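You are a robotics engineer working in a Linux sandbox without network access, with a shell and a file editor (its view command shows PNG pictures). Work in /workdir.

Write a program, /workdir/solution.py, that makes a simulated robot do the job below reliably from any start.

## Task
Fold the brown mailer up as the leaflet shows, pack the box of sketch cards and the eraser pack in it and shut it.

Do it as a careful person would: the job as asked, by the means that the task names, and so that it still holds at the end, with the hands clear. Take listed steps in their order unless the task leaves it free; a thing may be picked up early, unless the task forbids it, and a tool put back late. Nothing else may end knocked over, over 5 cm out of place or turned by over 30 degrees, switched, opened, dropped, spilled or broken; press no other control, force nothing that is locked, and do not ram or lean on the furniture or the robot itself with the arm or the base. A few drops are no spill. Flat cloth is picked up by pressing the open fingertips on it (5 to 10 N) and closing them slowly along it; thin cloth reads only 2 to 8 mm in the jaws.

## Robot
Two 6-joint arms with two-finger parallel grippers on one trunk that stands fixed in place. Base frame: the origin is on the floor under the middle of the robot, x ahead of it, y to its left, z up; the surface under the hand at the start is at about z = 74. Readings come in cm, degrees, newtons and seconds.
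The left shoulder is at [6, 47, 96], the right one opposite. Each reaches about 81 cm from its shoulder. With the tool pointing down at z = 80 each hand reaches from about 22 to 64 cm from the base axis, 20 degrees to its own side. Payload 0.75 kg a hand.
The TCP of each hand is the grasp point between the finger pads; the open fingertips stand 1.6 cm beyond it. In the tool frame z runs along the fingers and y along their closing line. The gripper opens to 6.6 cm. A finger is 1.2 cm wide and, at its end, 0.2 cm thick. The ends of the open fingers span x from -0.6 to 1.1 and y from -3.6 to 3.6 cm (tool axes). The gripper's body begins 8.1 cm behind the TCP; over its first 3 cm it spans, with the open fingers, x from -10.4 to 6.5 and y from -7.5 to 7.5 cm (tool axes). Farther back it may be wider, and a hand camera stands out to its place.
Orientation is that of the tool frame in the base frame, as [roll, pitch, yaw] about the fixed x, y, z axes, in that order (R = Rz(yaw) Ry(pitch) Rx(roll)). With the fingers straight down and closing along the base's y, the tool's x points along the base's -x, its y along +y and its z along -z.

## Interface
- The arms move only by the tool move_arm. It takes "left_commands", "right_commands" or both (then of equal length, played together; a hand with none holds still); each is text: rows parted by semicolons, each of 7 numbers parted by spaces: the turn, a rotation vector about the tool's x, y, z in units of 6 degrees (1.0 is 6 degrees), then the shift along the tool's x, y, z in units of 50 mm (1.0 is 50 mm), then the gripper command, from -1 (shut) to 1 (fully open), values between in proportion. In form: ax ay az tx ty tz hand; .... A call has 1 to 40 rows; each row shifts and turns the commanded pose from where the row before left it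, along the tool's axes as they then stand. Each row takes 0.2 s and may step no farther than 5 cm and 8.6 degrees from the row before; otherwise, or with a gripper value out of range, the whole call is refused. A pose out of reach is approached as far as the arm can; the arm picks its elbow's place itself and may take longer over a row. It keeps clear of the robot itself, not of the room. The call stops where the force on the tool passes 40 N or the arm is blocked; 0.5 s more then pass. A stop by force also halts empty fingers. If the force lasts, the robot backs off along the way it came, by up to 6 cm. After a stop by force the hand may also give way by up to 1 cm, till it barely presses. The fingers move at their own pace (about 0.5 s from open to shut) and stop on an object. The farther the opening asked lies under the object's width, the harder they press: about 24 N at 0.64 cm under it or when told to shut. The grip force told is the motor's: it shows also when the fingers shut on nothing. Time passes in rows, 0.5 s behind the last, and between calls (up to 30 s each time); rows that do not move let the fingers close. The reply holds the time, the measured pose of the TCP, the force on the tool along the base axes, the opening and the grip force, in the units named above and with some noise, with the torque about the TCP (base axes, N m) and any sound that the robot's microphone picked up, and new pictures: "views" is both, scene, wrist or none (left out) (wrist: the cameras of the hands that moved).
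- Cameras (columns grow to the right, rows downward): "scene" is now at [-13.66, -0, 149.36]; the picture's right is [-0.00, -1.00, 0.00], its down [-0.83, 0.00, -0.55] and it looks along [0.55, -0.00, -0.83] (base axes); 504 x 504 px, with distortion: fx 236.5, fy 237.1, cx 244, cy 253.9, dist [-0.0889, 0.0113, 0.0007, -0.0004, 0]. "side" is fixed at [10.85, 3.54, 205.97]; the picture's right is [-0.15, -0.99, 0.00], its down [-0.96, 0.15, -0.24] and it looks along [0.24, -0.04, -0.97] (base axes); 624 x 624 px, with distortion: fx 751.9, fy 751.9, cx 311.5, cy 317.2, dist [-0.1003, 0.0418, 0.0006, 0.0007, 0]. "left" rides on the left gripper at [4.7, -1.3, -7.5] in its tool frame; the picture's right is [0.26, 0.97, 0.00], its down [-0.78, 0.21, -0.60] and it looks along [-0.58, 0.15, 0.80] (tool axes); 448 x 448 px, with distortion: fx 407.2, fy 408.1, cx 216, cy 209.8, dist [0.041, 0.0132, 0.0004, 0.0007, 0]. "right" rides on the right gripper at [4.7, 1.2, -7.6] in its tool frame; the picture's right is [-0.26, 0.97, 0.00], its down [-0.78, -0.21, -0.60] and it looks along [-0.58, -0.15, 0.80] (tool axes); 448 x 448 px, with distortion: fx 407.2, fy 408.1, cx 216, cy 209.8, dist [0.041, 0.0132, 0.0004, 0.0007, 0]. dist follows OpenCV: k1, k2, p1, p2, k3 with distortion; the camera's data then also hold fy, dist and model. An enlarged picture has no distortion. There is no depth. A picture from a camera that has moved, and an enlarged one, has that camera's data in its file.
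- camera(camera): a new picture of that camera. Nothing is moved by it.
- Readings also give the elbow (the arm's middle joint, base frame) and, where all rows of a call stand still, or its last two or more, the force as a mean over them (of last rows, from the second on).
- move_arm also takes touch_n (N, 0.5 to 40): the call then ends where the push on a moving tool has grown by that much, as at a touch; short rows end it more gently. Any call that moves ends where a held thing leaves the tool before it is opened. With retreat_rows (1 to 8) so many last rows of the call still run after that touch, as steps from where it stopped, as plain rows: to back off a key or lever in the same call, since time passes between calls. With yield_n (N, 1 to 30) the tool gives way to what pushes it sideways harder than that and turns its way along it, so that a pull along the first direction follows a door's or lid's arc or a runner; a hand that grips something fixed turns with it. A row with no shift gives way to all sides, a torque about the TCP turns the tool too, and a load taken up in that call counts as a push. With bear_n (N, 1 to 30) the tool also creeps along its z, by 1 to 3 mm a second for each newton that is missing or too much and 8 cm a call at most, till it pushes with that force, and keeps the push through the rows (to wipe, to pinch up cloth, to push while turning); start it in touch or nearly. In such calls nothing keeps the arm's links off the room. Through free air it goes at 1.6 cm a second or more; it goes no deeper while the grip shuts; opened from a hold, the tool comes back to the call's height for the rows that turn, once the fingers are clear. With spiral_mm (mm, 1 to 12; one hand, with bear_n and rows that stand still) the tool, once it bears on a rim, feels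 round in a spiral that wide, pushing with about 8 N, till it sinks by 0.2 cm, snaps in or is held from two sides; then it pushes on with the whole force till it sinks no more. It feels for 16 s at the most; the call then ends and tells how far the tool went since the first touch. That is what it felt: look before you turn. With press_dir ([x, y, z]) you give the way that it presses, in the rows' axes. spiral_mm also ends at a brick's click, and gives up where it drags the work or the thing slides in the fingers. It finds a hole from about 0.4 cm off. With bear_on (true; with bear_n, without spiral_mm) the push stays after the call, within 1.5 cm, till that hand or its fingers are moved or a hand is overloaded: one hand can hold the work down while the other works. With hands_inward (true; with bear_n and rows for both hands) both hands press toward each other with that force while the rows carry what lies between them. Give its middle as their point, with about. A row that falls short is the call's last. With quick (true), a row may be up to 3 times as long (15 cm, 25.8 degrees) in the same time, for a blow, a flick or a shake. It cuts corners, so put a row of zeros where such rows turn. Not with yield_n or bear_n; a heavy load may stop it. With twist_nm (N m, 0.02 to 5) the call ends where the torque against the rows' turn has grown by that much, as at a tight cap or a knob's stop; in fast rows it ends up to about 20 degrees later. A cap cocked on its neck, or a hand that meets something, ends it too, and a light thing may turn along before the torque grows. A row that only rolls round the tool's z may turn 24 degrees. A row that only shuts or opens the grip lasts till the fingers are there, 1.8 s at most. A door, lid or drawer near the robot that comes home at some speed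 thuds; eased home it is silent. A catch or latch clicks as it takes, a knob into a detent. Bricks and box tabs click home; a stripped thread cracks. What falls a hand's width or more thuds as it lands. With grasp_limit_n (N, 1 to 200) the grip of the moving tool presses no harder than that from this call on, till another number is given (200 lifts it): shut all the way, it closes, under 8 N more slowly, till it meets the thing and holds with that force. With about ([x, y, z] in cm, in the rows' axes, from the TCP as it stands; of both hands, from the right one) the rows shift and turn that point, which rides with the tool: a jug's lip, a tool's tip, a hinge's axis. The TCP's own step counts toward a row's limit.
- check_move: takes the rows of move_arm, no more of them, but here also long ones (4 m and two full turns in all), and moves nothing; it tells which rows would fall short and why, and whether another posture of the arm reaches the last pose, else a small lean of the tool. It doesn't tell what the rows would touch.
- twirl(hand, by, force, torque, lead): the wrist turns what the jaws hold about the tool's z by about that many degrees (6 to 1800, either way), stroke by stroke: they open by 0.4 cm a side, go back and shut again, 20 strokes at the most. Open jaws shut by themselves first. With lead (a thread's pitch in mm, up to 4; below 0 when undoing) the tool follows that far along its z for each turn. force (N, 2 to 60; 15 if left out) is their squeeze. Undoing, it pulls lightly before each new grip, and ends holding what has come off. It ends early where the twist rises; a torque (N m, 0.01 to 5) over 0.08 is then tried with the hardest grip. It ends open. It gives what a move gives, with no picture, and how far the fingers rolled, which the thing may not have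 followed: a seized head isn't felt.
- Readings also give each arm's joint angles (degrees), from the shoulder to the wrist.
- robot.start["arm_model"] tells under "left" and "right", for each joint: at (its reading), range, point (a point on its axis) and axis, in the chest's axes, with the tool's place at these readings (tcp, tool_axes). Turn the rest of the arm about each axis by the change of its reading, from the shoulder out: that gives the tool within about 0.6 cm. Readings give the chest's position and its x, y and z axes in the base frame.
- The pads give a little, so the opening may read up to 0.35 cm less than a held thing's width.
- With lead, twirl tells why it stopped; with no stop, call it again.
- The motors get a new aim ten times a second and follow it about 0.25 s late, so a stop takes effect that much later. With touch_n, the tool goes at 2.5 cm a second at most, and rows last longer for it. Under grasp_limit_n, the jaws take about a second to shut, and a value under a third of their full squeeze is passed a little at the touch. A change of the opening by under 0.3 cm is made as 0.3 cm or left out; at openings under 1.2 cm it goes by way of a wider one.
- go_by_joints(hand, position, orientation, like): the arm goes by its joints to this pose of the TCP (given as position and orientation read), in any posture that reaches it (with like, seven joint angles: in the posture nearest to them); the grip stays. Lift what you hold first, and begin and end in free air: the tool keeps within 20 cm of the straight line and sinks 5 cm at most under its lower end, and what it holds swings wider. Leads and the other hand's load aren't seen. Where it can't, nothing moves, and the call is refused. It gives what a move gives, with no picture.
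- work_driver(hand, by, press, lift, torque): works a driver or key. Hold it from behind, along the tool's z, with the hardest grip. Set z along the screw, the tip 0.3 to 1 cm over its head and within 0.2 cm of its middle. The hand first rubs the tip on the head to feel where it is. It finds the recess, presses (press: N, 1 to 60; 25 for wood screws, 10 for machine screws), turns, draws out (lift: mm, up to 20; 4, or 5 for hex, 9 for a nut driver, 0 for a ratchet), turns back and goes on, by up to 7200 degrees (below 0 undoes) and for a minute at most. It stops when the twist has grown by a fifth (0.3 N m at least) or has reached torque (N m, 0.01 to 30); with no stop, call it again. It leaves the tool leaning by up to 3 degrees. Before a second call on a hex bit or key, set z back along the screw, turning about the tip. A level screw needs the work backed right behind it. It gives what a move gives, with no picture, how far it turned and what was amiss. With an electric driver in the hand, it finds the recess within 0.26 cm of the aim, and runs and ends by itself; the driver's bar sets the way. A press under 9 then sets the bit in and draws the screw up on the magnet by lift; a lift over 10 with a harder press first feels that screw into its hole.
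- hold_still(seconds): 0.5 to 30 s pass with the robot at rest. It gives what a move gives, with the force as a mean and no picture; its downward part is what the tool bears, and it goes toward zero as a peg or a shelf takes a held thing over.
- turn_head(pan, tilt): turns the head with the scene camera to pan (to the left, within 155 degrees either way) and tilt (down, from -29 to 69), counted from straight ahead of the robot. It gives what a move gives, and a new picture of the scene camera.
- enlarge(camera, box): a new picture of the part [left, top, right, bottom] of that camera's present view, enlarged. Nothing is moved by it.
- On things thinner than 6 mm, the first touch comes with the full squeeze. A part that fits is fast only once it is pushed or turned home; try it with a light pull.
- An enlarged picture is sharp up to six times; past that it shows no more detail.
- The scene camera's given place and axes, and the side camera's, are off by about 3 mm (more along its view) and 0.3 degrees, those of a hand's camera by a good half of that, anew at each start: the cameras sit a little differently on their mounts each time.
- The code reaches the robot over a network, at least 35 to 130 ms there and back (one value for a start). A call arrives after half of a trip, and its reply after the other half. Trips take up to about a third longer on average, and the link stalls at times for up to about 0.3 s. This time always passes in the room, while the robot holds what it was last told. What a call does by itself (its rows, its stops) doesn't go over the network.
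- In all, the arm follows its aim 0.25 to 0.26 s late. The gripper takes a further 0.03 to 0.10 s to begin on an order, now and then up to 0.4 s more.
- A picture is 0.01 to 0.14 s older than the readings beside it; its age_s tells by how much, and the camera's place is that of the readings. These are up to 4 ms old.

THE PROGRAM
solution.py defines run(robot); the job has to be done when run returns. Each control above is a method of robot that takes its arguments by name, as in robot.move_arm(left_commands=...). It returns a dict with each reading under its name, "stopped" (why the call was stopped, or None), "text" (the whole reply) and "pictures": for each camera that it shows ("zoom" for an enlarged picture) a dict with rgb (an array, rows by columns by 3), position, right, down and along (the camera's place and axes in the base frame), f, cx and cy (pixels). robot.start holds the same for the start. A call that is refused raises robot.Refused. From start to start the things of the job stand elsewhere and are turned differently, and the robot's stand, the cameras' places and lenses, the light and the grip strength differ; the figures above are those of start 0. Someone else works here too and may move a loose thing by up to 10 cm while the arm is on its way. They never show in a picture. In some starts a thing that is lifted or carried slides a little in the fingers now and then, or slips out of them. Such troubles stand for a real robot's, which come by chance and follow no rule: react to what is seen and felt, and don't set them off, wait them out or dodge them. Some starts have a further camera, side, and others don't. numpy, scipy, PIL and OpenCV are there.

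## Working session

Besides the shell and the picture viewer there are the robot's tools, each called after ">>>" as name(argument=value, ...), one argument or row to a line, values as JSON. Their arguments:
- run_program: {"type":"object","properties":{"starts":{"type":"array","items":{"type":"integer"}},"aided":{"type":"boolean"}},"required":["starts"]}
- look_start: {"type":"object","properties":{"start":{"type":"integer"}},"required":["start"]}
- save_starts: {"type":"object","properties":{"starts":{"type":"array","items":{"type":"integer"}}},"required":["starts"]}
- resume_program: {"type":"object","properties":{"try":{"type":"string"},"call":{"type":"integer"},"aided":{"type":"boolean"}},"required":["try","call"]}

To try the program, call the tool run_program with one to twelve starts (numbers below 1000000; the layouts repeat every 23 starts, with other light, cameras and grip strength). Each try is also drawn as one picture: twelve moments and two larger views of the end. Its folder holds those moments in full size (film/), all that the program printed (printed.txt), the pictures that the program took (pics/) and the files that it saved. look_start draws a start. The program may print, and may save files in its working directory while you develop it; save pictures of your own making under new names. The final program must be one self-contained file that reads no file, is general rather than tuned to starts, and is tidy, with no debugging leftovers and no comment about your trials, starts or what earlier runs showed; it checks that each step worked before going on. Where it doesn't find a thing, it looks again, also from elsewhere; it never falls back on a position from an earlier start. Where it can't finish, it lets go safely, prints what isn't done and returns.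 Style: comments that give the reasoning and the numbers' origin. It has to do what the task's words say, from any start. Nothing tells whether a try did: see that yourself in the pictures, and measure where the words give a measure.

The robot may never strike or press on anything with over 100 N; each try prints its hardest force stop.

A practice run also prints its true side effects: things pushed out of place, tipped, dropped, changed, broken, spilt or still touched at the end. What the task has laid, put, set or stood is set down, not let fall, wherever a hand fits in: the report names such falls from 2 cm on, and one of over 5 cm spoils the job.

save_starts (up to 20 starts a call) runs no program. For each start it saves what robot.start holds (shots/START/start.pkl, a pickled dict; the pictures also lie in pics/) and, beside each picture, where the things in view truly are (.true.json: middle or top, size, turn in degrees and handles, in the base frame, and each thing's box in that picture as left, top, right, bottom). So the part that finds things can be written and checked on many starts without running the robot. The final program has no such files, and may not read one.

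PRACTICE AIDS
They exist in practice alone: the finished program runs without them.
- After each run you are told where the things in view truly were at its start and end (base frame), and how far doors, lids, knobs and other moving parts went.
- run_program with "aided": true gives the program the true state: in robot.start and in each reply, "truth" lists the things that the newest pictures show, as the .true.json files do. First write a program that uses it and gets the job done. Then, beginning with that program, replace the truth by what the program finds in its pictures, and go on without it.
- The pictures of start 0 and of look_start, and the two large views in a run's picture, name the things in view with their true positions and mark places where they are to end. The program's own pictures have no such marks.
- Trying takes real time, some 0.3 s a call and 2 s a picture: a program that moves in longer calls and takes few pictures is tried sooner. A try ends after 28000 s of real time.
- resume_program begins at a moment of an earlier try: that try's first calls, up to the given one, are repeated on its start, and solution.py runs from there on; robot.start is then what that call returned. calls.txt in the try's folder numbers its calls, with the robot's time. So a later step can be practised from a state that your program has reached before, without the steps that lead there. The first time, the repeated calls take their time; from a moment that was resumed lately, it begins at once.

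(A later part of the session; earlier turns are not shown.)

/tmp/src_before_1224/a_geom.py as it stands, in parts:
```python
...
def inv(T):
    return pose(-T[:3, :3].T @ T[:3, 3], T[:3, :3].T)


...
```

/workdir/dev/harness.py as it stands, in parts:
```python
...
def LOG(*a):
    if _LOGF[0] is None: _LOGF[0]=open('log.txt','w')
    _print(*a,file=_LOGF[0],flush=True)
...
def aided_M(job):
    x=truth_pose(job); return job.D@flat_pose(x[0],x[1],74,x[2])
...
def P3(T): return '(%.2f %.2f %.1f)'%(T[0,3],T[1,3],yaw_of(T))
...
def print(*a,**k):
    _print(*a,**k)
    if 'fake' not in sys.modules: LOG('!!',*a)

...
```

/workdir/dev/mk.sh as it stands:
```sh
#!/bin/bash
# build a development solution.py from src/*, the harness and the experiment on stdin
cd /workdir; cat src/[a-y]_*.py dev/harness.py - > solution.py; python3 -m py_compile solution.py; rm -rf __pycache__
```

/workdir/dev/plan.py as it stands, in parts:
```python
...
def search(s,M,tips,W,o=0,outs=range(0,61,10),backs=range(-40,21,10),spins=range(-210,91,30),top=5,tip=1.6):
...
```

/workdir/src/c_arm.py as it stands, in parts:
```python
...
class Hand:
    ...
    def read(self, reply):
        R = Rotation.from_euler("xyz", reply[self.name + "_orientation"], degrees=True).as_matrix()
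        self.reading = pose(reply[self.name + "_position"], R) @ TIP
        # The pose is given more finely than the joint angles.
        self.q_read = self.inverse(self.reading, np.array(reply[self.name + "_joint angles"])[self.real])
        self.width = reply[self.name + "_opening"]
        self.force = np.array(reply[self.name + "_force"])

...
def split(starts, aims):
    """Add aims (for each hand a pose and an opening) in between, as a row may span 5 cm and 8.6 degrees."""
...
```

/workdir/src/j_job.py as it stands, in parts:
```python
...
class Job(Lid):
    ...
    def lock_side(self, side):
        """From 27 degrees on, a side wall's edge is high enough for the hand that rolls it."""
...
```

>>> resume_program(
  try="082_start80",
  call=146,
  aided=true,
)

```text
start 80: the program ran to its end; ended at 532 s after 44 calls; force stops 0; side effects: none; picture: runs/083_start80/film.png
truly, at the start (base frame, cm): brown mailer middle [36.6, -5.9, 74.1], turned -82.0 degrees; box of sketch cards middle [54.8, -19.6, 74.9], turned 155.0 degrees; brown mailer inside top [37.0, -5.8, 74.3], turned -82.0 degrees; eraser pack middle [55.1, 31.8, 74.9], turned -24.0 degrees; brown mailer left inner wall middle [33.9, 11.9, 74.1], turned to 0.0 degrees (shut 90.0, open 0.0); brown mailer left wall top middle [34.4, 9.0, 74.1], turned to 0.0 degrees (shut 90.0, open 0.0); brown mailer left back ear middle [43.2, 6.8, 74.1], turned to 0.0 degrees (shut 90.0, open 0.0); brown mailer left outer wall middle [34.8, 6.0, 74.1], turned to -0.0 degrees (shut 90.0, open 0.0); brown mailer right wall top middle [38.8, -20.7, 74.1], turned to 0.0 degrees (shut 90.0, open 0.0); brown mailer right outer wall middle [38.3, -17.7, 74.1], turned to -0.0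 degrees (shut 90.0, open 0.0); brown mailer right inner wall middle [39.2, -23.6, 74.1], turned to 0.0 degrees (shut 90.0, open 0.0); brown mailer left lid wing middle [52.0, 6.7, 74.1], turned to 0.0 degrees (shut 90.0, open 0.0); brown mailer left front ear middle [26.5, 4.3, 74.1], turned to -0.0 degrees (shut 90.0, open 0.0); brown mailer right front ear middle [29.9, -18.6, 74.1], turned to -0.0 degrees (shut 90.0, open 0.0); brown mailer right back ear middle [46.6, -16.1, 74.1], turned to 0.0 degrees (shut 90.0, open 0.0); brown mailer back wall middle [45.0, -4.6, 74.1], turned to -0.0 degrees (shut 90.0, open 0.0)
truly, at the end (base frame, cm): brown mailer middle [39.6, 0.3, 74.1], turned -92.0 degrees; box of sketch cards middle [49.6, -37.9, 74.9], turned 156.0 degrees; brown mailer inside top [40.0, 0.2, 74.3], turned -92.0 degrees; eraser pack middle [26.6, 33.3, 74.9], turned 80.0 degrees; brown mailer right lid wing middle [46.2, -10.1, 85.3], turned to 0.0 degrees (shut 90.0, open 0.0); brown mailer left lid wing middle [47.0, 10.1, 85.3], turned to 0.7 degrees (shut 90.0, open 0.0); brown mailer right inner wall middle [38.9, -17.6, 74.2], turned to -0.0 degrees (shut 90.0, open 0.0); brown mailer tuck flap middle [47.3, -0.1, 93.1], turned to 0.0 degrees (shut 90.0, open 0.0); brown mailer left inner wall middle [40.4, 18.2, 74.2], turned to -0.0 degrees (shut 90.0, open 0.0); brown mailer right wall top middle [39.0, -14.7, 74.2], turned to 0.2 degrees (shut 90.0, open 0.0); brown mailer right front ear middle [35.8, -8.5, 76.8], turned to 92.2 degrees (shut 90.0, open 0.0); board clip middle [45.8, 44.5, 77.9], turned -90.0 degrees; brown mailer left front ear middle [36.6, 9.3, 76.8], turned to 92.0 degrees (shut 90.0, open 0.0); brown mailer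 left wall top middle [40.2, 15.2, 74.2], turned to 0.2 degrees (shut 90.0, open 0.0); brown mailer right outer wall middle [39.1, -11.7, 74.2], turned to 0.4 degrees (shut 90.0, open 0.0); brown mailer right back ear middle [42.9, -8.7, 76.9], turned to 93.6 degrees (shut 90.0, open 0.0)
truly, parts that move: brown mailer left inner wall turns from 90 (shut) to 0 (open) degrees: 0 at the start, 0 to 0 on the way, -0 at the end; brown mailer left wall top turns from 90 (shut) to 0 (open) degrees: 0 at the start, 0 to 0.2 on the way, 0.2 at the end; brown mailer left back ear turns from 90 (shut) to 0 (open) degrees: 0 at the start, -46 to 172 on the way, 92.1 at the end; brown mailer left outer wall turns from 90 (shut) to 0 (open) degrees: -0 at the start, -0 to 0.3 on the way, 0.1 at the end; brown mailer right wall top turns from 90 (shut) to 0 (open) degrees: 0 at the start, 0 to 0.3 on the way, 0.2 at the end; brown mailer right outer wall turns from 90 (shut) to 0 (open) degrees: -0 at the start, -0 to 1.3 on the way, 0.4 at the end; brown mailer right inner wall turns from 90 (shut) to 0 (open) degrees: 0 at the start, 0 to 0 on the way, -0 at the end; brown mailer left lid wing turns from 90 (shut) to 0 (open) degrees: 0 at the start, 0 to 0.7 on the way, 0.7 at the end
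all done, t=531
```

```bash
cd /workdir; cut -c1-170 runs/083_start80/log.txt
```

```text
==== stage 5
  #147 come:934<hold | r -1.8 -3.6 1.0 lag 0.1 0.4 0.4 F 1 0 2 o0.00
  #149 hold:958<hold_floor | r -1.7 -3.3 0.4 lag -0.0 0.1 -0.2 F -3 -6 22 o0.00
FOLLOW (39.25 0.07 -0.0) (39.43 0.29 -0.2) err (-0.09 -0.07 -0.1)
  #151 come:934<fold_ear | l -11.3 15.1 5.6 lag -0.2 0.2 0.0 F -2 1 2 o4.49
  #152 fold_ear:1481<fold_ears | l -12.2 11.7 2.3 lag -0.1 0.1 -0.1 F -3 3 2 o4.49
  #153 sweep:1476<fold_ear | l -4.6 9.6 2.1 lag -0.3 -0.4 0.0 F -3 5 2 o5.43
  #154 sweep:1476<fold_ear | l -4.9 6.8 3.1 lag -0.4 -0.1 -0.1 F 0 1 -3 o2.30
  #155 fold_ear:1487<fold_ears | l -4.8 6.7 3.3 lag -0.6 -0.0 -0.3 F 3 -0 -0 o0.53
  #156 sweep:1476<fold_ear | l -4.8 10.1 2.0 lag -0.2 0.1 -0.2 F 2 -1 -2 o5.36
  #157 leave:927<fold_ear | l -7.7 27.1 30.1 lag 0.2 -0.4 -0.1 F -0 0 -2 o5.36
FOLLOW (39.43 0.29 -0.2) (39.83 0.11 -3.2) err (-0.13 -0.04 -0.2)
  #159 come:934<fold_ear | l 12.7 15.2 4.9 lag 0.3 0.1 0.1 F -5 1 2 o4.37
  #160 fold_ear:1481<fold_ears | l 12.9 11.8 1.3 lag 0.1 -0.1 0.2 F -6 2 2 o4.37
  #161 sweep:1476<fold_ear | l 5.4 9.6 2.3 lag -0.3 -0.3 0.0 F -3 3 3 o5.43
  #162 sweep:1476<fold_ear | l 5.8 6.9 3.0 lag -0.2 -0.2 0.1 F -4 3 1 o2.32
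  #163 fold_ear:1487<fold_ears | l 6.0 6.9 3.1 lag -0.4 -0.2 -0.0 F -3 2 1 o0.51
  #164 sweep:1476<fold_ear | l 5.3 10.3 1.9 lag -0.2 -0.1 0.1 F 5 -2 -3 o5.31
  #165 leave:927<fold_ear | l -9.1 26.5 30.2 lag -0.2 -0.1 -0.2 F -1 0 -3 o5.31
  #166 leave:927<unhold | r -6.4 -27.6 30.3 lag 0.1 0.1 -0.3 F -0 1 -2 o0.00
LOOK #167 t466 (39.87 0.25 -3.2) err (-0.09 -0.00 -0.2) tilt 0 misfit [0.3] FEl=92 BEl=94
saved s5 call 167 t 466.4
==== stage 6
  #169 come:934<hold | l -1.5 3.5 1.3 lag -0.2 -0.3 0.1 F 0 -0 1 o0.00
  #171 hold:958<hold_floor | l -1.6 3.3 0.4 lag -0.1 -0.1 -0.1 F -4 6 23 o0.00
FOLLOW (39.87 0.25 -3.2) (39.93 0.14 -3.2) err (-0.09 -0.01 -0.4)
  #174 come:934<fold_ear | r -11.3 -14.9 5.7 lag -0.1 -0.5 -0.0 F -2 -1 1 o4.39
  #175 fold_ear:1481<fold_ears | r -12.0 -11.9 2.2 lag -0.1 0.1 -0.0 F -1 -2 2 o4.39
  #176 sweep:1476<fold_ear | r -4.6 -9.6 2.0 lag -0.3 0.3 0.1 F -2 -3 2 o5.36
  #177 sweep:1476<fold_ear | r -5.0 -7.2 2.8 lag -0.3 0.5 0.2 F 0 -1 -4 o2.28
  #178 fold_ear:1487<fold_ears | r -5.2 -7.0 2.9 lag -0.1 0.3 0.1 F -1 -3 -0 o0.51
  #179 sweep:1476<fold_ear | r -5.0 -10.2 1.8 lag 0.0 0.0 -0.1 F 2 3 -3 o5.34
  #180 leave:927<fold_ear | r -6.5 -27.7 30.3 lag 0.1 0.2 -0.3 F 1 0 -2 o5.34
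FOLLOW (39.93 0.14 -3.2) (40.08 0.13 -2.5) err (-0.12 -0.02 -0.3)
  #182 come:934<fold_ear | r 12.9 -15.6 4.3 lag 0.1 0.2 0.6 F -4 -2 2 o4.44
  #183 fold_ear:1481<fold_ears | r 12.9 -11.9 1.2 lag 0.0 0.1 0.2 F -4 -2 3 o4.44
  #184 sweep:1476<fold_ear | r 5.3 -9.6 2.2 lag -0.1 0.4 0.2 F -3 -3 3 o5.20
  #185 sweep:1476<fold_ear | r 5.7 -7.0 2.8 lag -0.0 0.3 0.2 F -3 -3 2 o2.35
  #186 fold_ear:1487<fold_ears | r 6.1 -7.0 2.9 lag -0.4 0.3 0.2 F -2 -4 2 o0.51
  #187 sweep:1476<fold_ear | r 5.0 -10.4 1.8 lag 0.2 0.2 0.4 F 3 2 -3 o5.31
  #188 leave:927<fold_ear | r -7.0 -27.5 30.2 lag 0.1 0.1 -0.2 F -1 0 -2 o5.31
  #189 leave:927<unhold | l -9.3 27.2 30.3 lag 0.0 -0.7 -0.3 F 0 -0 -1 o0.00
LOOK #190 t531 (40.08 0.09 -2.7) err (-0.05 -0.02 -0.3) tilt 0 misfit [0.9] front=86 FEr=93 BEr=94
saved s6 call 190 t 531.4
!! all done, t=531
```

```bash
cd /workdir; cat > /tmp/J.py <<'EOF'
class J(Logged,Job):
    def follow(self):
        b=self.M; super().follow(); LOG('FOLLOW',P3(b),P3(self.M),'err',P3(inv(aided_M(self))@self.M) if self.D is not None else '')
EOF
(cat /tmp/J.py; echo "def run(robot): play_stages(load(robot,J,'082_start80','s5'),6)") | dev/mk.sh
```

```text
(no output)
```

>>> resume_program(
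  try="082_start80",
  call=165,
  aided=true,
)

```text
start 80: the program ran to its end; ended at 977 s after 197 calls; force stops 1, the hardest at 40 N; side effects: none; picture: runs/084_start80/film.png
truly, at the start (base frame, cm): brown mailer middle [36.6, -5.9, 74.1], turned -82.0 degrees; box of sketch cards middle [54.8, -19.6, 74.9], turned 155.0 degrees; brown mailer inside top [37.0, -5.8, 74.3], turned -82.0 degrees; eraser pack middle [55.1, 31.8, 74.9], turned -24.0 degrees; brown mailer left inner wall middle [33.9, 11.9, 74.1], turned to 0.0 degrees (shut 90.0, open 0.0); brown mailer left wall top middle [34.4, 9.0, 74.1], turned to 0.0 degrees (shut 90.0, open 0.0); brown mailer left back ear middle [43.2, 6.8, 74.1], turned to 0.0 degrees (shut 90.0, open 0.0); brown mailer left outer wall middle [34.8, 6.0, 74.1], turned to -0.0 degrees (shut 90.0, open 0.0); brown mailer right wall top middle [38.8, -20.7, 74.1], turned to 0.0 degrees (shut 90.0, open 0.0); brown mailer right outer wall middle [38.3, -17.7, 74.1], turned to -0.0 degrees (shut 90.0, open 0.0); brown mailer right inner wall middle [39.2, -23.6, 74.1], turned to 0.0 degrees (shut 90.0, open 0.0); brown mailer left lid wing middle [52.0, 6.7, 74.1], turned to 0.0 degrees (shut 90.0, open 0.0); brown mailer left front ear middle [26.5, 4.3, 74.1], turned to -0.0 degrees (shut 90.0, open 0.0); brown mailer right front ear middle [29.9, -18.6, 74.1], turned to -0.0 degrees (shut 90.0, open 0.0); brown mailer right back ear middle [46.6, -16.1, 74.1], turned to 0.0 degrees (shut 90.0, open 0.0); brown mailer back wall middle [45.0, -4.6, 74.1], turned to -0.0 degrees (shut 90.0, open 0.0)
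truly, at the end (base frame, cm): brown mailer middle [39.8, 0.6, 74.1], turned -94.0 degrees; box of sketch cards middle [49.6, -37.9, 74.9], turned 156.0 degrees; brown mailer inside top [40.2, 0.5, 74.3], turned -94.0 degrees; eraser pack middle [26.6, 33.3, 74.9], turned 80.0 degrees; brown mailer right lid wing middle [46.8, -10.1, 85.2], turned to 0.0 degrees (shut 90.0, open 0.0); brown mailer left inner wall middle [40.6, 11.2, 80.9], turned to -2.4 degrees (shut 90.0, open 0.0); brown mailer left lid wing middle [48.3, 10.1, 85.2], turned to -1.2 degrees (shut 90.0, open 0.0); brown mailer left wall top middle [40.7, 13.0, 78.5], turned to 77.9 degrees (shut 90.0, open 0.0); brown mailer right inner wall middle [38.5, -17.3, 74.2], turned to -0.0 degrees (shut 90.0, open 0.0); brown mailer left front ear middle [36.7, 9.7, 77.1], turned to 92.3 degrees (shut 90.0, open 0.0); brown mailer tuck flap middle [48.8, -0.1, 93.0], turned to 0.0 degrees (shut 90.0, open 0.0); brown mailer right front ear middle [35.4, -8.4, 77.1], turned to 83.7 degrees (shut 90.0, open 0.0); brown mailer left outer wall middle [40.6, 11.6, 76.2], turned to 50.8 degrees (shut 90.0, open 0.0); brown mailer right wall top middle [38.7, -14.4, 74.2], turned to 0.2 degrees (shut 90.0, open 0.0); board clip middle [45.8, 44.5, 77.9], turned -90.0 degrees; brown mailer right back ear middle [42.9, -8.6, 77.1], turned to 91.6 degrees (shut 90.0, open 0.0)
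truly, parts that move: brown mailer left inner wall turns from 90 (shut) to 0 (open) degrees: 0 at the start, -44.9 to 122.5 on the way, -2.4 at the end; brown mailer left wall top turns from 90 (shut) to 0 (open) degrees: 0 at the start, 0 to 137 on the way, 77.9 at the end; brown mailer left back ear turns from 90 (shut) to 0 (open) degrees: 0 at the start, -18.4 to 151.3 on the way, 83.6 at the end; brown mailer left outer wall turns from 90 (shut) to 0 (open) degrees: -0 at the start, -0 to 94.8 on the way, 50.8 at the end; brown mailer right wall top turns from 90 (shut) to 0 (open) degrees: 0 at the start, 0 to 0.2 on the way, 0.2 at the end; brown mailer right outer wall turns from 90 (shut) to 0 (open) degrees: -0 at the start, -0 to 1.8 on the way, 0 at the end; brown mailer right inner wall turns from 90 (shut) to 0 (open) degrees: 0 at the start, 0 to 0 on the way, -0 at the end; brown mailer left lid wing turns from 90 (shut) to 0 (open) degrees: 0 at the start, -1.3 to 0 on the way, -1.2 at the end
Looking again, as a move was cut short: stopped in row 25 (left hand): the force on the tool passed its limit at 40 N (the readings are from after the stop); the commanded pose is now the measured one.
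Looking again, as the left hand did not get where it was meant to.
Looking again, as the left hand did not get where it was meant to.
Looking again, as the left hand did not get where it was meant to.
NOT DONE: a step did not work in 7 tries
```

```bash
cd /workdir; cut -c1-190 runs/084_start80/log.txt | grep -v -E "withdraw|leave|park" | head -110
```

```text
==== stage 6
  #167 come:934<hold | l -2.0 3.0 1.2 lag 0.3 0.2 0.2 F 0 0 2 o0.00
  #169 hold:958<hold_floor | l -2.1 3.0 0.4 lag 0.4 0.2 -0.1 F -6 5 23 o0.00
FOLLOW (39.85 -0.03 -3.8) (39.96 -0.03 -4.0) err (-0.16 0.01 -0.1)
  #172 come:934<fold_ear | r -11.1 -15.1 5.3 lag -0.5 -0.3 -0.1 F -2 -3 2 o4.44
  #173 fold_ear:1481<fold_ears | r -12.1 -12.0 1.8 lag -0.2 0.1 -0.0 F -1 -3 3 o4.44
  #174 sweep:1476<fold_ear | r -5.1 -9.5 2.3 lag -0.1 0.3 0.1 F -3 -3 3 o5.20
  #175 sweep:1476<fold_ear | r -5.6 -7.1 2.8 lag -0.1 0.4 0.3 F 1 -2 -1 o2.32
  #176 fold_ear:1487<fold_ears | r -5.8 -7.0 2.8 lag -0.0 0.3 0.3 F -1 -2 -1 o0.51
  #177 sweep:1476<fold_ear | r -5.3 -10.4 2.1 lag 0.1 0.1 0.1 F 2 1 -1 o5.34
FOLLOW (39.96 -0.03 -4.0) (40.03 -0.07 -4.0) err (-0.09 -0.02 -0.0)
  #180 come:934<fold_ear | r 12.8 -15.4 4.7 lag 0.4 0.0 0.1 F -2 -1 2 o4.44
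  #181 fold_ear:1481<fold_ears | r 12.9 -11.9 1.1 lag 0.3 0.0 0.2 F -5 -3 2 o4.44
  #182 sweep:1476<fold_ear | r 5.8 -9.6 2.4 lag -0.0 0.3 0.3 F -4 -3 3 o5.20
  #183 sweep:1476<fold_ear | r 6.4 -6.8 2.7 lag -0.0 0.1 0.3 F -4 -3 2 o2.30
  #184 fold_ear:1487<fold_ears | r 6.6 -6.8 2.7 lag -0.3 0.1 0.3 F -0 -4 1 o0.53
  #185 sweep:1476<fold_ear | r 5.6 -10.3 2.3 lag 0.1 0.0 0.4 F 4 2 -3 o5.24
LOOK #188 t531 (40.02 -0.18 -4.1) err (-0.12 -0.05 0.0) tilt 0 misfit [1.2] FEr=94 BEr=93
saved s6 call 188 t 531.0
==== stage 7
  #190 come:934<lift_side | l -3.1 20.6 3.8 lag -0.1 -0.1 -0.2 F -4 2 2 o3.52 | r -6.3 -2.5 6.1 lag 0.1 -0.0 0.2 F 2 -0 1 o3.45
  #192 lift_side:1509<lock_side | l -3.0 20.3 1.7 lag -0.2 0.2 -0.1 F -2 1 2 o3.52 | r -6.4 -2.5 2.6 lag 0.1 0.0 0.2 F 1 -0 1 o3.45
  #193 pinch:947<lift_side | r -6.5 -2.5 2.5 lag 0.2 0.0 0.3 F -0 -2 3 o0.18
  #194 lift_side:1511<lock_side | r -6.5 -2.6 3.9 lag 0.3 0.1 0.4 F 2 5 -2 o0.18
  #195 lift_side:1512<lock_side | l -3.1 17.8 1.6 lag -0.1 0.1 -0.1 F -4 2 2 o3.52
  #196 lift_side:1513<lock_side | l -3.0 16.9 4.4 lag -0.2 -0.1 -0.1 F -0 1 -4 o3.54 | r -6.2 -2.6 2.5 lag -0.0 0.1 0.3 F -4 -6 9 o0.18
  #197 lift_side:1514<lock_side | l -3.0 8.7 9.2 lag -0.2 -0.2 0.0 F -4 4 1 o3.54
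  #198 lift_side:1515<lock_side | l -3.1 19.2 9.6 lag -0.1 -0.1 -0.2 F 4 -3 -3 o3.52
  #199 lift_side:1516<lock_side | r -6.4 -2.6 2.1 lag 0.1 0.1 0.7 F -2 -2 0 o3.52
LOOK #201 t564 (39.52 -0.14 -3.3) err (-0.12 -0.10 0.2) tilt 0 misfit [1.0] front=90 Oul=39 Inl=2
  #202 come:934<hold | r -1.8 -3.3 1.3 lag 0.1 0.1 0.2 F 1 1 2 o0.00
  #204 hold:958<hold_floor | r -1.7 -3.2 0.4 lag -0.0 -0.0 -0.2 F -3 -7 23 o0.00
  #205 come:934<roll_side | l -2.7 22.6 4.4 lag -0.3 -0.1 0.1 F -3 1 2 o1.31
  #206 roll_side:1563<lock_side | l -4.3 10.2 8.7 lag -0.2 -0.2 -0.1 F -3 5 2 o6.58
  #207 roll_side:1563<lock_side | l -3.4 7.6 5.0 lag -0.3 0.1 -0.4 F -3 4 4 o6.28
  #208 roll_side:1563<lock_side | l -2.4 7.7 2.8 lag -0.0 -0.4 0.3 F -3 5 7 o4.16
  #209 roll_side:1563<lock_side | l -2.3 8.5 2.2 lag -0.1 -0.1 -0.7 F -3 3 17 o2.60
  #210 roll_side:1566<lock_side | l -2.3 8.7 2.1 lag -0.1 0.3 -0.8 F -6 7 11 o2.39
  #211 roll_side:1569<lock_side | l -2.2 9.1 2.1 lag -0.2 -0.1 -0.8 F -7 9 15 o1.50
  #212 roll_side:1570<lock_side | l -2.2 9.3 1.9 lag -0.2 -0.3 -0.6 F -0 2 5 o0.87
  #213 roll_side:1575<lock_side | l -2.2 9.4 1.9 lag -0.2 -0.4 -0.6 F -6 10 18 o0.87
  #214 roll_side:1576<lock_side | l -2.5 9.0 0.9 lag 0.1 -0.0 0.4 F 4 -4 -0 o1.61
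  #215 roll_side:1577<lock_side | l -2.5 9.0 0.9 lag 0.1 -0.0 0.4 F 0 -0 0 o3.01
LOOK #218 t609 (39.68 0.14 -3.6) err (-0.15 -0.02 0.1) tilt 0 misfit [0.0] back=80 Oul=50 Rml=48/33 Inl=55/69
  #219 come:934<hold | r -1.7 -3.2 1.1 lag -0.0 0.0 0.4 F 0 1 1 o0.00
  #221 hold:958<hold_floor | r -1.8 -3.1 0.4 lag 0.1 -0.1 -0.2 F -0 -1 20 o0.00
  #222 come:934<roll_side | l -5.1 19.1 6.6 lag 0.3 -0.1 -0.1 F 1 -0 2 o6.60
   keys ['stopped', 'text', 't', "left joints allow a turn about the tool's z of", 'chest position', 'chest axes', 'head pan, tilt', 'stops so far', 'stopped in row 25 (left hand)', 'truth',
   >> stopped in row 25 (left hand): the force on the tool passed its limit at 40 N (the readings are from after the stop); the commanded pose is now the measured one
  #223 roll_side:1563<lock_side | l -4.2 6.8 7.1 lag 0.0 0.0 0.0 F -0 1 2 o6.60
!! Looking again, as a move was cut short: stopped in row 25 (left hand): the force on the tool passed its limit at 40 N (the readings are from after the stop); the commanded pose is now the
LOOK #235 t651 (39.93 0.12 -4.3) err (-0.10 -0.03 -0.1) tilt 0 misfit [0.0] Oul=50 Rml=48/33 Inl=56/69
  #237 come:934<hold | r -1.7 -3.3 1.7 lag -0.0 0.1 -0.3 F 1 0 2 o0.00
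  #239 hold:958<hold_floor | r -1.8 -3.1 0.4 lag 0.1 -0.1 -0.2 F -5 -9 23 o0.00
  #240 come:934<roll_side | l -4.7 18.5 6.8 lag -0.1 0.5 -0.3 F 2 0 2 o6.60
  #241 roll_side:1563<lock_side | l -4.0 7.6 4.7 lag 0.2 0.2 -0.1 F -7 4 3 o6.60
  #242 roll_side:1563<lock_side | l -3.9 7.6 4.7 lag 0.2 0.1 -0.0 F -5 3 1 o6.33
  #243 roll_side:1563<lock_side | l -2.3 7.4 4.3 lag -0.1 -0.1 -1.1 F -11 13 21 o4.51
  #244 roll_side:1563<lock_side | l -2.1 7.6 4.2 lag -0.3 0.9 -2.7 F -8 5 38 o4.07
  #245 roll_side:1566<lock_side | l -1.9 7.6 4.3 lag -0.5 1.4 -3.0 F -12 10 24 o3.91
  #246 roll_side:1569<lock_side | l -1.8 7.6 4.3 lag -0.6 1.4 -3.0 F -10 9 25 o3.91
  #247 roll_side:1570<lock_side | l -1.3 8.7 4.2 lag -1.1 0.3 -2.9 F -4 5 20 o1.89
  #248 roll_side:1574<lock_side | l -1.6 9.1 1.7 lag -0.8 -0.1 -0.4 F -2 4 2 o2.23
  #249 roll_side:1569<lock_side | l -1.5 9.6 1.7 lag -0.9 -0.6 -0.4 F -6 10 6 o0.87
  #250 roll_side:1570<lock_side | l -1.3 9.8 1.8 lag -1.1 -0.9 -0.5 F 3 2 0 o0.30
  #251 roll_side:1575<lock_side | l -1.4 9.8 1.8 lag -1.0 -0.8 -0.5 F -9 15 12 o0.94
  #252 roll_side:1576<lock_side | l -1.7 9.2 1.6 lag -0.7 -0.3 -0.3 F 7 -4 -2 o1.66
  #253 roll_side:1577<lock_side | l -1.6 9.3 1.6 lag -0.8 -0.3 -0.3 F 0 -0 1 o3.06
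LOOK #256 t708 (41.88 -0.96 -22.0) err (-0.15 -0.07 0.0) tilt 0 misfit [0.1] front=86 Oul=48 Rml=48/32 Inl=52/66 FEr=86
  #258 come:934<drag | l -1.7 4.4 1.3 lag -0.0 0.1 -0.1 F -3 1 2 o0.00 | r 0.2 -12.7 1.4 lag -0.2 -0.3 -0.2 F -0 1 2 o0.00
  #260 drag:1331<bring | l -1.5 4.4 0.4 lag -0.2 0.1 -0.1 F 2 -1 8 o0.00 | r 0.3 -12.9 0.3 lag -0.3 -0.1 -0.1 F 1 -0 12 o0.00
  #261 drag:1333<bring | l -5.0 4.7 0.4 lag -0.9 -1.1 -0.1 F 6 2 4 o0.00 | r 1.2 -11.7 0.3 lag 1.0 -0.3 -0.1 F -6 -5 12 o0.00
  #262 drag:1337<bring | l -6.1 3.1 0.4 lag -0.4 -0.8 -0.2 F 0 2 3 o0.00 | r 2.4 -11.7 0.4 lag 1.2 -0.5 -0.1 F -7 -2 10 o0.00
  #263 drag:1337<bring | l -6.0 3.0 0.3 lag -0.1 -0.4 -0.1 F -8 4 15 o0.00 | r 2.5 -11.8 0.3 lag 1.2 -0.7 -0.0 F -3 4 9 o0.00
LOOK #265 t734 (40.88 0.16 -8.9) err (-0.14 -0.00 -0.1) tilt 0 misfit [0.4] Oul=40 Rml=48/31 Inl=53/68 FEl=92/78
  #266 come:934<drag | l -1.9 4.7 0.9 lag 0.2 -0.2 0.4 F -3 2 2 o0.00 | r 0.1 -12.9 1.5 lag -0.1 -0.1 -0.2 F 1 1 2 o0.00
  #268 drag:1331<bring | l -1.6 4.5 0.4 lag -0.1 0.0 -0.1 F -5 4 13 o0.00 | r -0.0 -13.0 0.3 lag 0.0 0.0 -0.1 F -1 -2 12 o0.00
  #269 drag:1333<bring | l -2.8 4.5 0.4 lag -0.9 -0.7 -0.2 F 5 -1 2 o0.00 | r 0.1 -12.9 0.3 lag 0.6 -0.3 -0.1 F -6 -4 13 o0.00
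  #270 drag:1337<bring | l -3.3 4.2 0.4 lag -1.2 -1.1 -0.2 F 6 1 4 o0.00 | r 0.2 -12.8 0.3 lag 1.1 -0.8 -0.1 F -9 -5 15 o0.00
  #271 drag:1337<bring | l -4.1 3.4 0.4 lag -0.7 -0.7 -0.2 F -2 6 8 o0.00 | r 0.7 -13.1 0.3 lag 1.1 -0.9 -0.1 F -6 -0 12 o0.00
LOOK #273 t749 (40.49 0.18 -5.4) err (-0.19 -0.02 -0.1) tilt 0 misfit [0.5] Rml=48/32 Inl=54/68 FEl=92/75
  #274 come:934<drag | l -1.9 4.5 0.6 lag 0.2 -0.0 0.6 F -3 2 2 o0.00 | r 0.0 -13.1 1.1 lag -0.0 0.1 0.1 F -0 1 2 o0.00
  #276 drag:1331<bring | l -1.6 4.4 0.4 lag -0.1 0.1 -0.1 F 1 -1 6 o0.00 | r 0.0 -13.1 0.3 lag -0.0 0.1 -0.1 F -4 -4 13 o0.00
  #277 drag:1333<bring | l -2.5 4.6 0.4 lag -0.6 -0.6 -0.1 F 4 -1 2 o0.00 | r 0.1 -13.0 0.3 lag 0.2 -0.2 -0.1 F -5 -4 11 o0.00
  #278 drag:1337<bring | l -2.9 4.1 0.4 lag -0.7 -0.8 -0.2 F 1 3 4 o0.00 | r 0.1 -13.1 0.4 lag 0.4 -0.5 -0.1 F -1 3 7 o0.00
  #279 drag:1337<bring | l -3.0 4.0 0.4 lag -0.7 -0.8 -0.1 F -3 7 9 o0.00 | r 0.1 -13.1 0.3 lag 0.6 -0.7 -0.1 F 1 3 7 o0.00
LOOK #281 t763 (40.38 0.41 -5.7) err (-0.14 -0.02 -0.2) tilt 0 misfit [0.4] Rml=48/31 Inl=54/68 FEl=91/74
  #282 come:934<drag | l -1.7 4.2 1.3 lag -0.0 0.3 -0.0 F -0 0 2 o0.00 | r 0.2 -12.9 1.5 lag -0.2 -0.1 -0.3 F 1 2 2 o0.00
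  #284 drag:1331<bring | l -1.8 4.3 0.4 lag 0.1 0.2 -0.1 F -4 4 11 o0.00 | r 0.1 -12.9 0.3 lag -0.1 -0.1 -0.1 F -0 1 10 o0.00
  #285 drag:1333<bring | l -2.2 4.4 0.4 lag -0.8 -0.6 -0.2 F 5 -1 2 o0.00 | r 0.1 -12.9 0.3 lag 0.3 -0.5 -0.1 F -3 1 8 o0.00
  #286 drag:1337<bring | l -2.9 3.9 0.4 lag -1.0 -0.8 -0.2 F 5 0 3 o0.00 | r 0.1 -13.0 0.3 lag 0.8 -0.9 -0.1 F -5 1 9 o0.00
  #287 drag:1337<bring | l -3.5 3.5 0.4 lag -0.6 -0.7 -0.2 F -1 3 3 o0.00 | r 0.3 -13.2 0.3 lag 1.1 -1.1 -0.1 F -6 1 10 o0.00
LOOK #289 t778 (40.36 0.28 -4.0) err (-0.11 0.00 0.1) tilt 0 misfit [0.4] Rml=48/31 Inl=54/67 FEl=90/74
  #290 come:934<hold | r -1.6 -3.1 1.3 lag -0.1 -0.1 0.1 F 1 1 1 o0.00
  #292 hold:958<hold_floor | r -1.5 -3.1 0.5 lag -0.2 -0.1 -0.2 F 2 1 17 o0.00
  #294 come:934<roll_side | l -4.5 20.3 5.9 lag -0.3 0.2 -0.3 F 1 -1 3 o6.58
  #295 roll_side:1563<lock_side | l -3.6 7.9 6.5 lag -0.2 -0.1 -1.9 F -14 14 27 o6.60
  #296 roll_side:1563<lock_side | l -3.6 7.3 6.6 lag -0.1 0.4 -2.0 F -15 13 24 o6.33
  #297 roll_side:1563<lock_side | l -2.4 6.6 3.8 lag 0.0 0.7 -0.7 F -4 1 10 o4.23
  #298 roll_side:1563<lock_side | l -0.3 7.6 3.5 lag -2.1 0.9 -2.0 F 9 -7 16 o2.28
!! Looking again, as the left hand did not get where it was meant to.
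LOOK #308 t835 (40.53 0.03 -5.7) err (-0.15 -0.12 0.2) tilt 0 misfit [0.1] front=90 back=74 Oul=39 Rml=48/77 Inl=40/8
  #309 come:934<drag | l -1.8 4.6 1.2 lag 0.1 -0.1 0.0 F -2 2 2 o0.00 | r 0.1 -13.1 1.4 lag -0.1 0.1 -0.1 F -0 -0 2 o0.00
  #311 drag:1331<bring | l -1.5 4.2 0.6 lag -0.2 0.3 -0.3 F 1 -2 12 o0.00 | r -0.0 -13.2 0.3 lag 0.0 0.2 -0.1 F -4 -5 16 o0.00
  #312 drag:1333<bring | l -2.4 4.6 0.4 lag -0.8 -0.4 -0.2 F 6 -2 2 o0.00 | r 0.0 -13.0 0.3 lag 0.3 -0.1 -0.1 F -5 -5 14 o0.00
  #313 drag:1337<bring | l -2.5 4.6 0.4 lag -1.2 -1.1 -0.1 F -0 5 5 o0.00 | r 0.0 -13.0 0.3 lag 0.5 -0.4 -0.1 F -3 -1 10 o0.00
  #314 drag:1337<bring | l -2.6 4.3 0.3 lag -1.6 -1.5 -0.1 F -3 10 13 o0.00 | r 0.0 -13.0 0.3 lag 0.7 -0.6 -0.1 F 0 4 9 o0.00
LOOK #316 t855 (40.53 0.25 -5.2) err (-0.15 -0.08 0.1) tilt 0 misfit [0.3] Rml=48/77 Inl=38/8 FEl=92/76
  #317 come:934<drag | l -1.9 4.7 1.3 lag 0.2 -0.2 -0.1 F -2 2 2 o0.00 | r 0.1 -12.7 1.0 lag -0.1 -0.3 0.2 F 1 -1 1 o0.00
  #319 drag:1331<bring | l -1.8 4.4 0.3 lag 0.1 0.1 -0.1 F -6 5 14 o0.00 | r 0.2 -12.8 0.3 lag -0.2 -0.2 -0.1 F 1 0 12 o0.00
```

View /workdir/runs/084_start80/film.png

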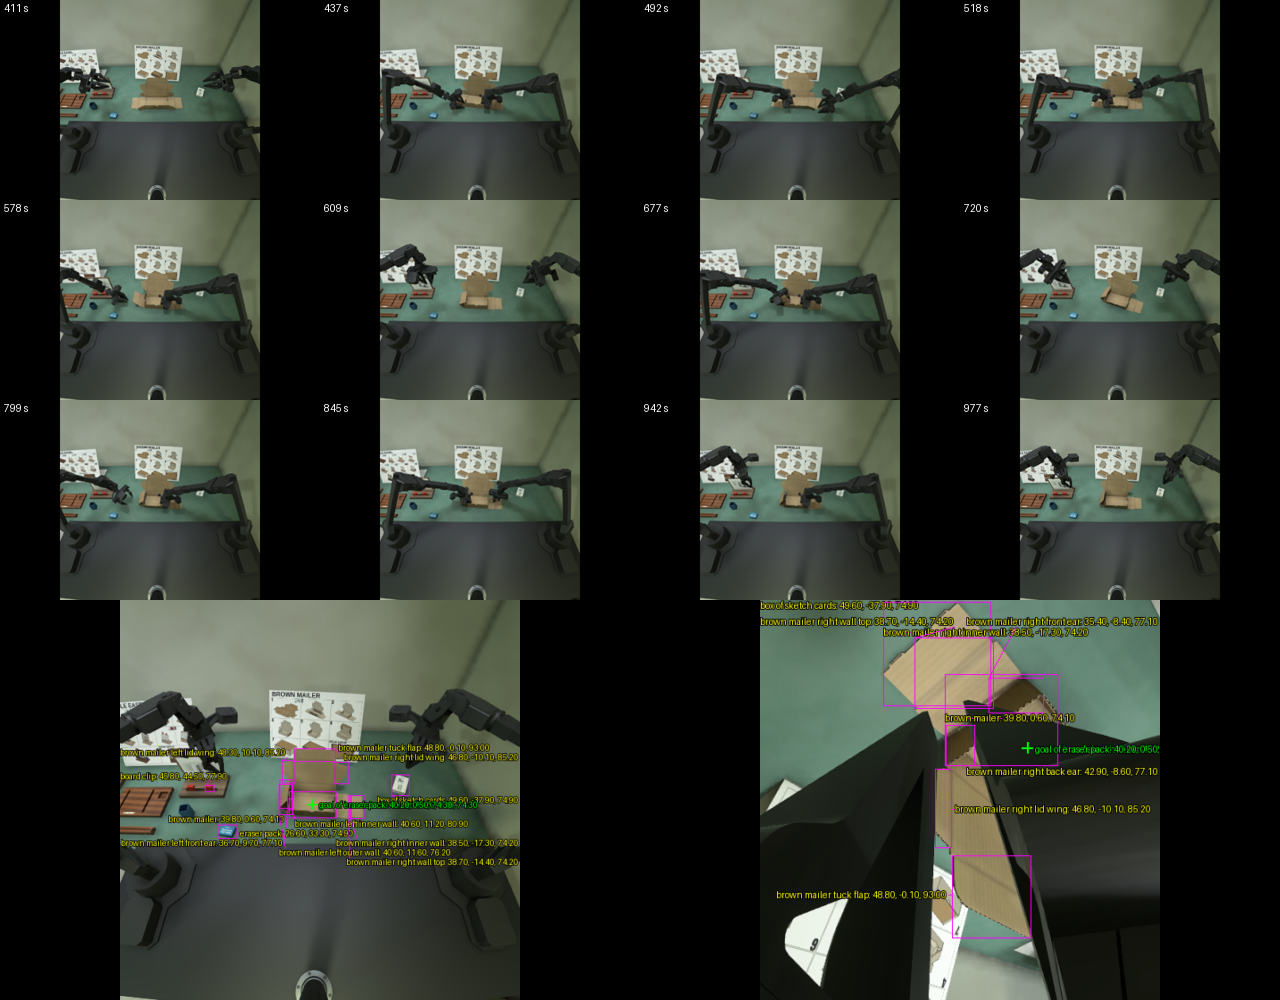

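```bash
cd /workdir; cat /tmp/abortJ.py; for r in 075 076 077 078 079; do echo == $r; grep -E "^LOOK|^!!" runs/${r}_*/log.txt | cut -c1-150; done; python3 - <<'EOF'
import glob,re,collections
c=collections.Counter()
for d in sorted(glob.glob('/workdir/runs/0[5678]*_start*')):
    try: L=open(d+'/log.txt').read().split('\n')
    except: continue
    ws=[];
    for l in L:
        m=re.search(r'roll_side:\d+<lock_side.* o(\S+)',l)
        if m: ws.append(float(m.group(1)))
        if l.startswith('LOOK') and ws:
            ou=re.search(r'Ou[lr]=(\d+)',l)
            if ou and (len(ws)!=10 or int(ou.group(1))<80): print(d[14:],ws,l[60:130])
            c[len(ws)]+=1; ws=[]
print(c)
EOF
```

```text
class J(Logged,Job):
    ABORT={}
    def expect_at(self,*sides,within=1.0):
        if within==3 and sys._getframe(1).f_code.co_name=='roll_side':
            s=sides[0]; self.ABORT[s]=self.ABORT.get(s,0)-1
            if self.ABORT[s]==0: raise Trouble('injected')
        super().expect_at(*sides,within=within)
== 075
LOOK #242 t654 (40.02 0.19 -1.5) err (-0.11 0.07 0.1) tilt 0 misfit [0.0] Our=37 Inr=2
== 076
== 077
== 078
!! Looking again, as a move was cut short: stopped in row 3 (right hand): the force on the tool passed its limit at 42 N (the readings are from after 
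LOOK #347 t932 (41.70 1.24 5.5) err (-0.20 0.02 0.0) tilt 0 misfit [0.0] Our=48/42 Rmr=32/68 Inr=35/2
LOOK #356 t955 (40.07 -0.53 3.6) err (-0.12 0.04 -0.3) tilt 0 misfit [0.0] Rmr=32/68 Inr=36/2
!! Looking again, as a move was cut short: stopped in row 2 (right hand): the force on the tool passed its limit at 40 N (the readings are from after 
LOOK #376 t1005 (40.53 0.14 5.6) err (-0.16 0.09 -0.1) tilt 0 misfit [0.0] Our=48 Rmr=40/70 Inr=34/2
LOOK #385 t1028 (39.90 -0.75 1.4) err (-0.13 0.10 -0.1) tilt 0 misfit [0.0] Rmr=40/70 Inr=35/2 FEr=92/84
!! Looking again, as a move was cut short: stopped in row 12 (right hand): the force on the tool passed its limit at 41 N (the readings are from after
LOOK #404 t1077 (40.29 -0.88 2.2) err (-0.17 0.07 0.0) tilt 0 misfit [0.0] Our=52 Rmr=40/70 Inr=36/2
!! Looking again, as a move was cut short: stopped in row 12 (right hand): the force on the tool passed its limit at 41 N (the readings are from after
LOOK #422 t1126 (40.58 -0.87 2.5) err (-0.12 0.11 -0.5) tilt 0 misfit [0.0] Our=53 Rmr=40/70 Inr=35/1
!! Looking again, as a move was cut short: stopped in row 12 (right hand): the force on the tool passed its limit at 40 N (the readings are from after
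LOOK #440 t1175 (40.88 -0.50 3.5) err (-0.18 0.08 0.2) tilt 0 misfit [0.0] Our=51 Rmr=40/71 Inr=35/0
!! Looking again, as a move was cut short: stopped in row 12 (right hand): the force on the tool passed its limit at 40 N (the readings are from after
LOOK #458 t1224 (41.15 -0.27 4.3) err (-0.14 0.11 0.0) tilt 0 misfit [0.0] Our=52 Rmr=40/71 Inr=37/1
LOOK #466 t1246 (40.50 -0.82 0.1) err (-0.20 0.05 0.0) tilt 0 misfit [0.0] Rmr=40/71 Inr=36/2 FEr=92/85
!! Looking again, as a move was cut short: stopped in row 12 (right hand): the force on the tool passed its limit at 40 N (the readings are from after
LOOK #485 t1296 (41.03 -0.68 1.2) err (-0.16 0.07 -0.0) tilt 0 misfit [0.0] Our=49 Rmr=40/71 Inr=36/2
!! NOT DONE: a step did not work in 7 tries
== 079
LOOK #344 t926 (40.46 -0.78 2.8) err (-0.16 0.09 -0.1) tilt 0 misfit [0.0] Our=90 Inr=94/99
058_start6 [6.03, 6.14, 4.28, 2.37, 2.37, 2.32, 1.38, 1.91, 0.85, 0.9, 0.92, 1.61, 3.01] 0 misfit [0.0] Oul=90 Inl=94/99
074_start51 [6.04, 6.1, 4.56, 4.33]  misfit [0.0] Our=53 Rmr=0/44 Inr=48/1
074_start51 [5.97, 6.4, 4.51, 4.29]  misfit [0.0] Our=53 Rmr=32/56 Inr=26/1
074_start51 [6.01, 6.1, 4.46, 4.21] 0 misfit [0.0] Our=55 Rmr=32/61 Inr=28/1
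074_start51 [5.98, 6.01, 5.35]  misfit [0.0] Our=56/52 Rmr=32/61 Inr=29/2
074_start51 [6.01, 6.01, 4.53, 4.51] 0 misfit [0.1] Our=55 Rmr=32/61 Inr=30/1
074_start51 [5.98, 6.08, 4.49, 4.3]  0 misfit [0.0] Our=55 Rmr=32/62 Inr=31/1 FEr=92
078_start51 [6.58, 6.38, 4.5, 3.87] misfit [0.0] Our=48/42 Rmr=32/68 Inr=35/2
078_start51 [6.58, 6.39, 6.08] 0 misfit [0.0] Our=48 Rmr=40/70 Inr=34/2
078_start51 [6.58, 6.3] 0 misfit [0.0] Our=52 Rmr=40/70 Inr=36/2
078_start51 [6.6, 6.31]  0 misfit [0.0] Our=53 Rmr=40/70 Inr=35/1
078_start51 [6.6, 6.31] 0 misfit [0.0] Our=51 Rmr=40/71 Inr=35/0
078_start51 [6.55, 6.31] 0 misfit [0.0] Our=52 Rmr=40/71 Inr=37/1
078_start51 [6.58, 6.31]  0 misfit [0.0] Our=49 Rmr=40/71 Inr=36/2
080_start73 [6.58, 6.33] 0 misfit [0.0] Oul=53 Rml=16 Inl=18/1
080_start73 [6.54, 6.58, 4.48] 0 misfit [0.0] Our=54/51 Rmr=32/54 Inr=33/11
084_start80 [6.58, 6.28, 4.16, 2.6, 2.39, 1.5, 0.87, 0.87, 1.61, 3.01] 0 misfit [0.0] back=80 Oul=50 Rml=48/33 Inl=55/69
084_start80 [6.6]  0 misfit [0.0] Oul=50 Rml=48/33 Inl=56/69
084_start80 [6.6, 6.33, 4.51, 4.07, 3.91, 3.91, 1.89, 2.23, 0.87, 0.3, 0.94, 1.66, 3.06] t 0 misfit [0.1] front=86 Oul=48 Rml=48/32 Inl=52/66 FEr=86
084_start80 [6.6, 6.33, 4.23, 2.28] 0 misfit [0.1] front=90 back=74 Oul=39 Rml=48/77 Inl=40/8
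084_start80 [6.51] 0 misfit [0.2] front=81 back=80 Oul=50 Rml=40/78 Inl=38/-2
084_start80 [6.55] 0 misfit [0.3] Oul=53 Rml=40/78 Inl=40/-2
Counter({10: 86, 4: 7, 2: 6, 3: 3, 1: 3, 13: 2})
```

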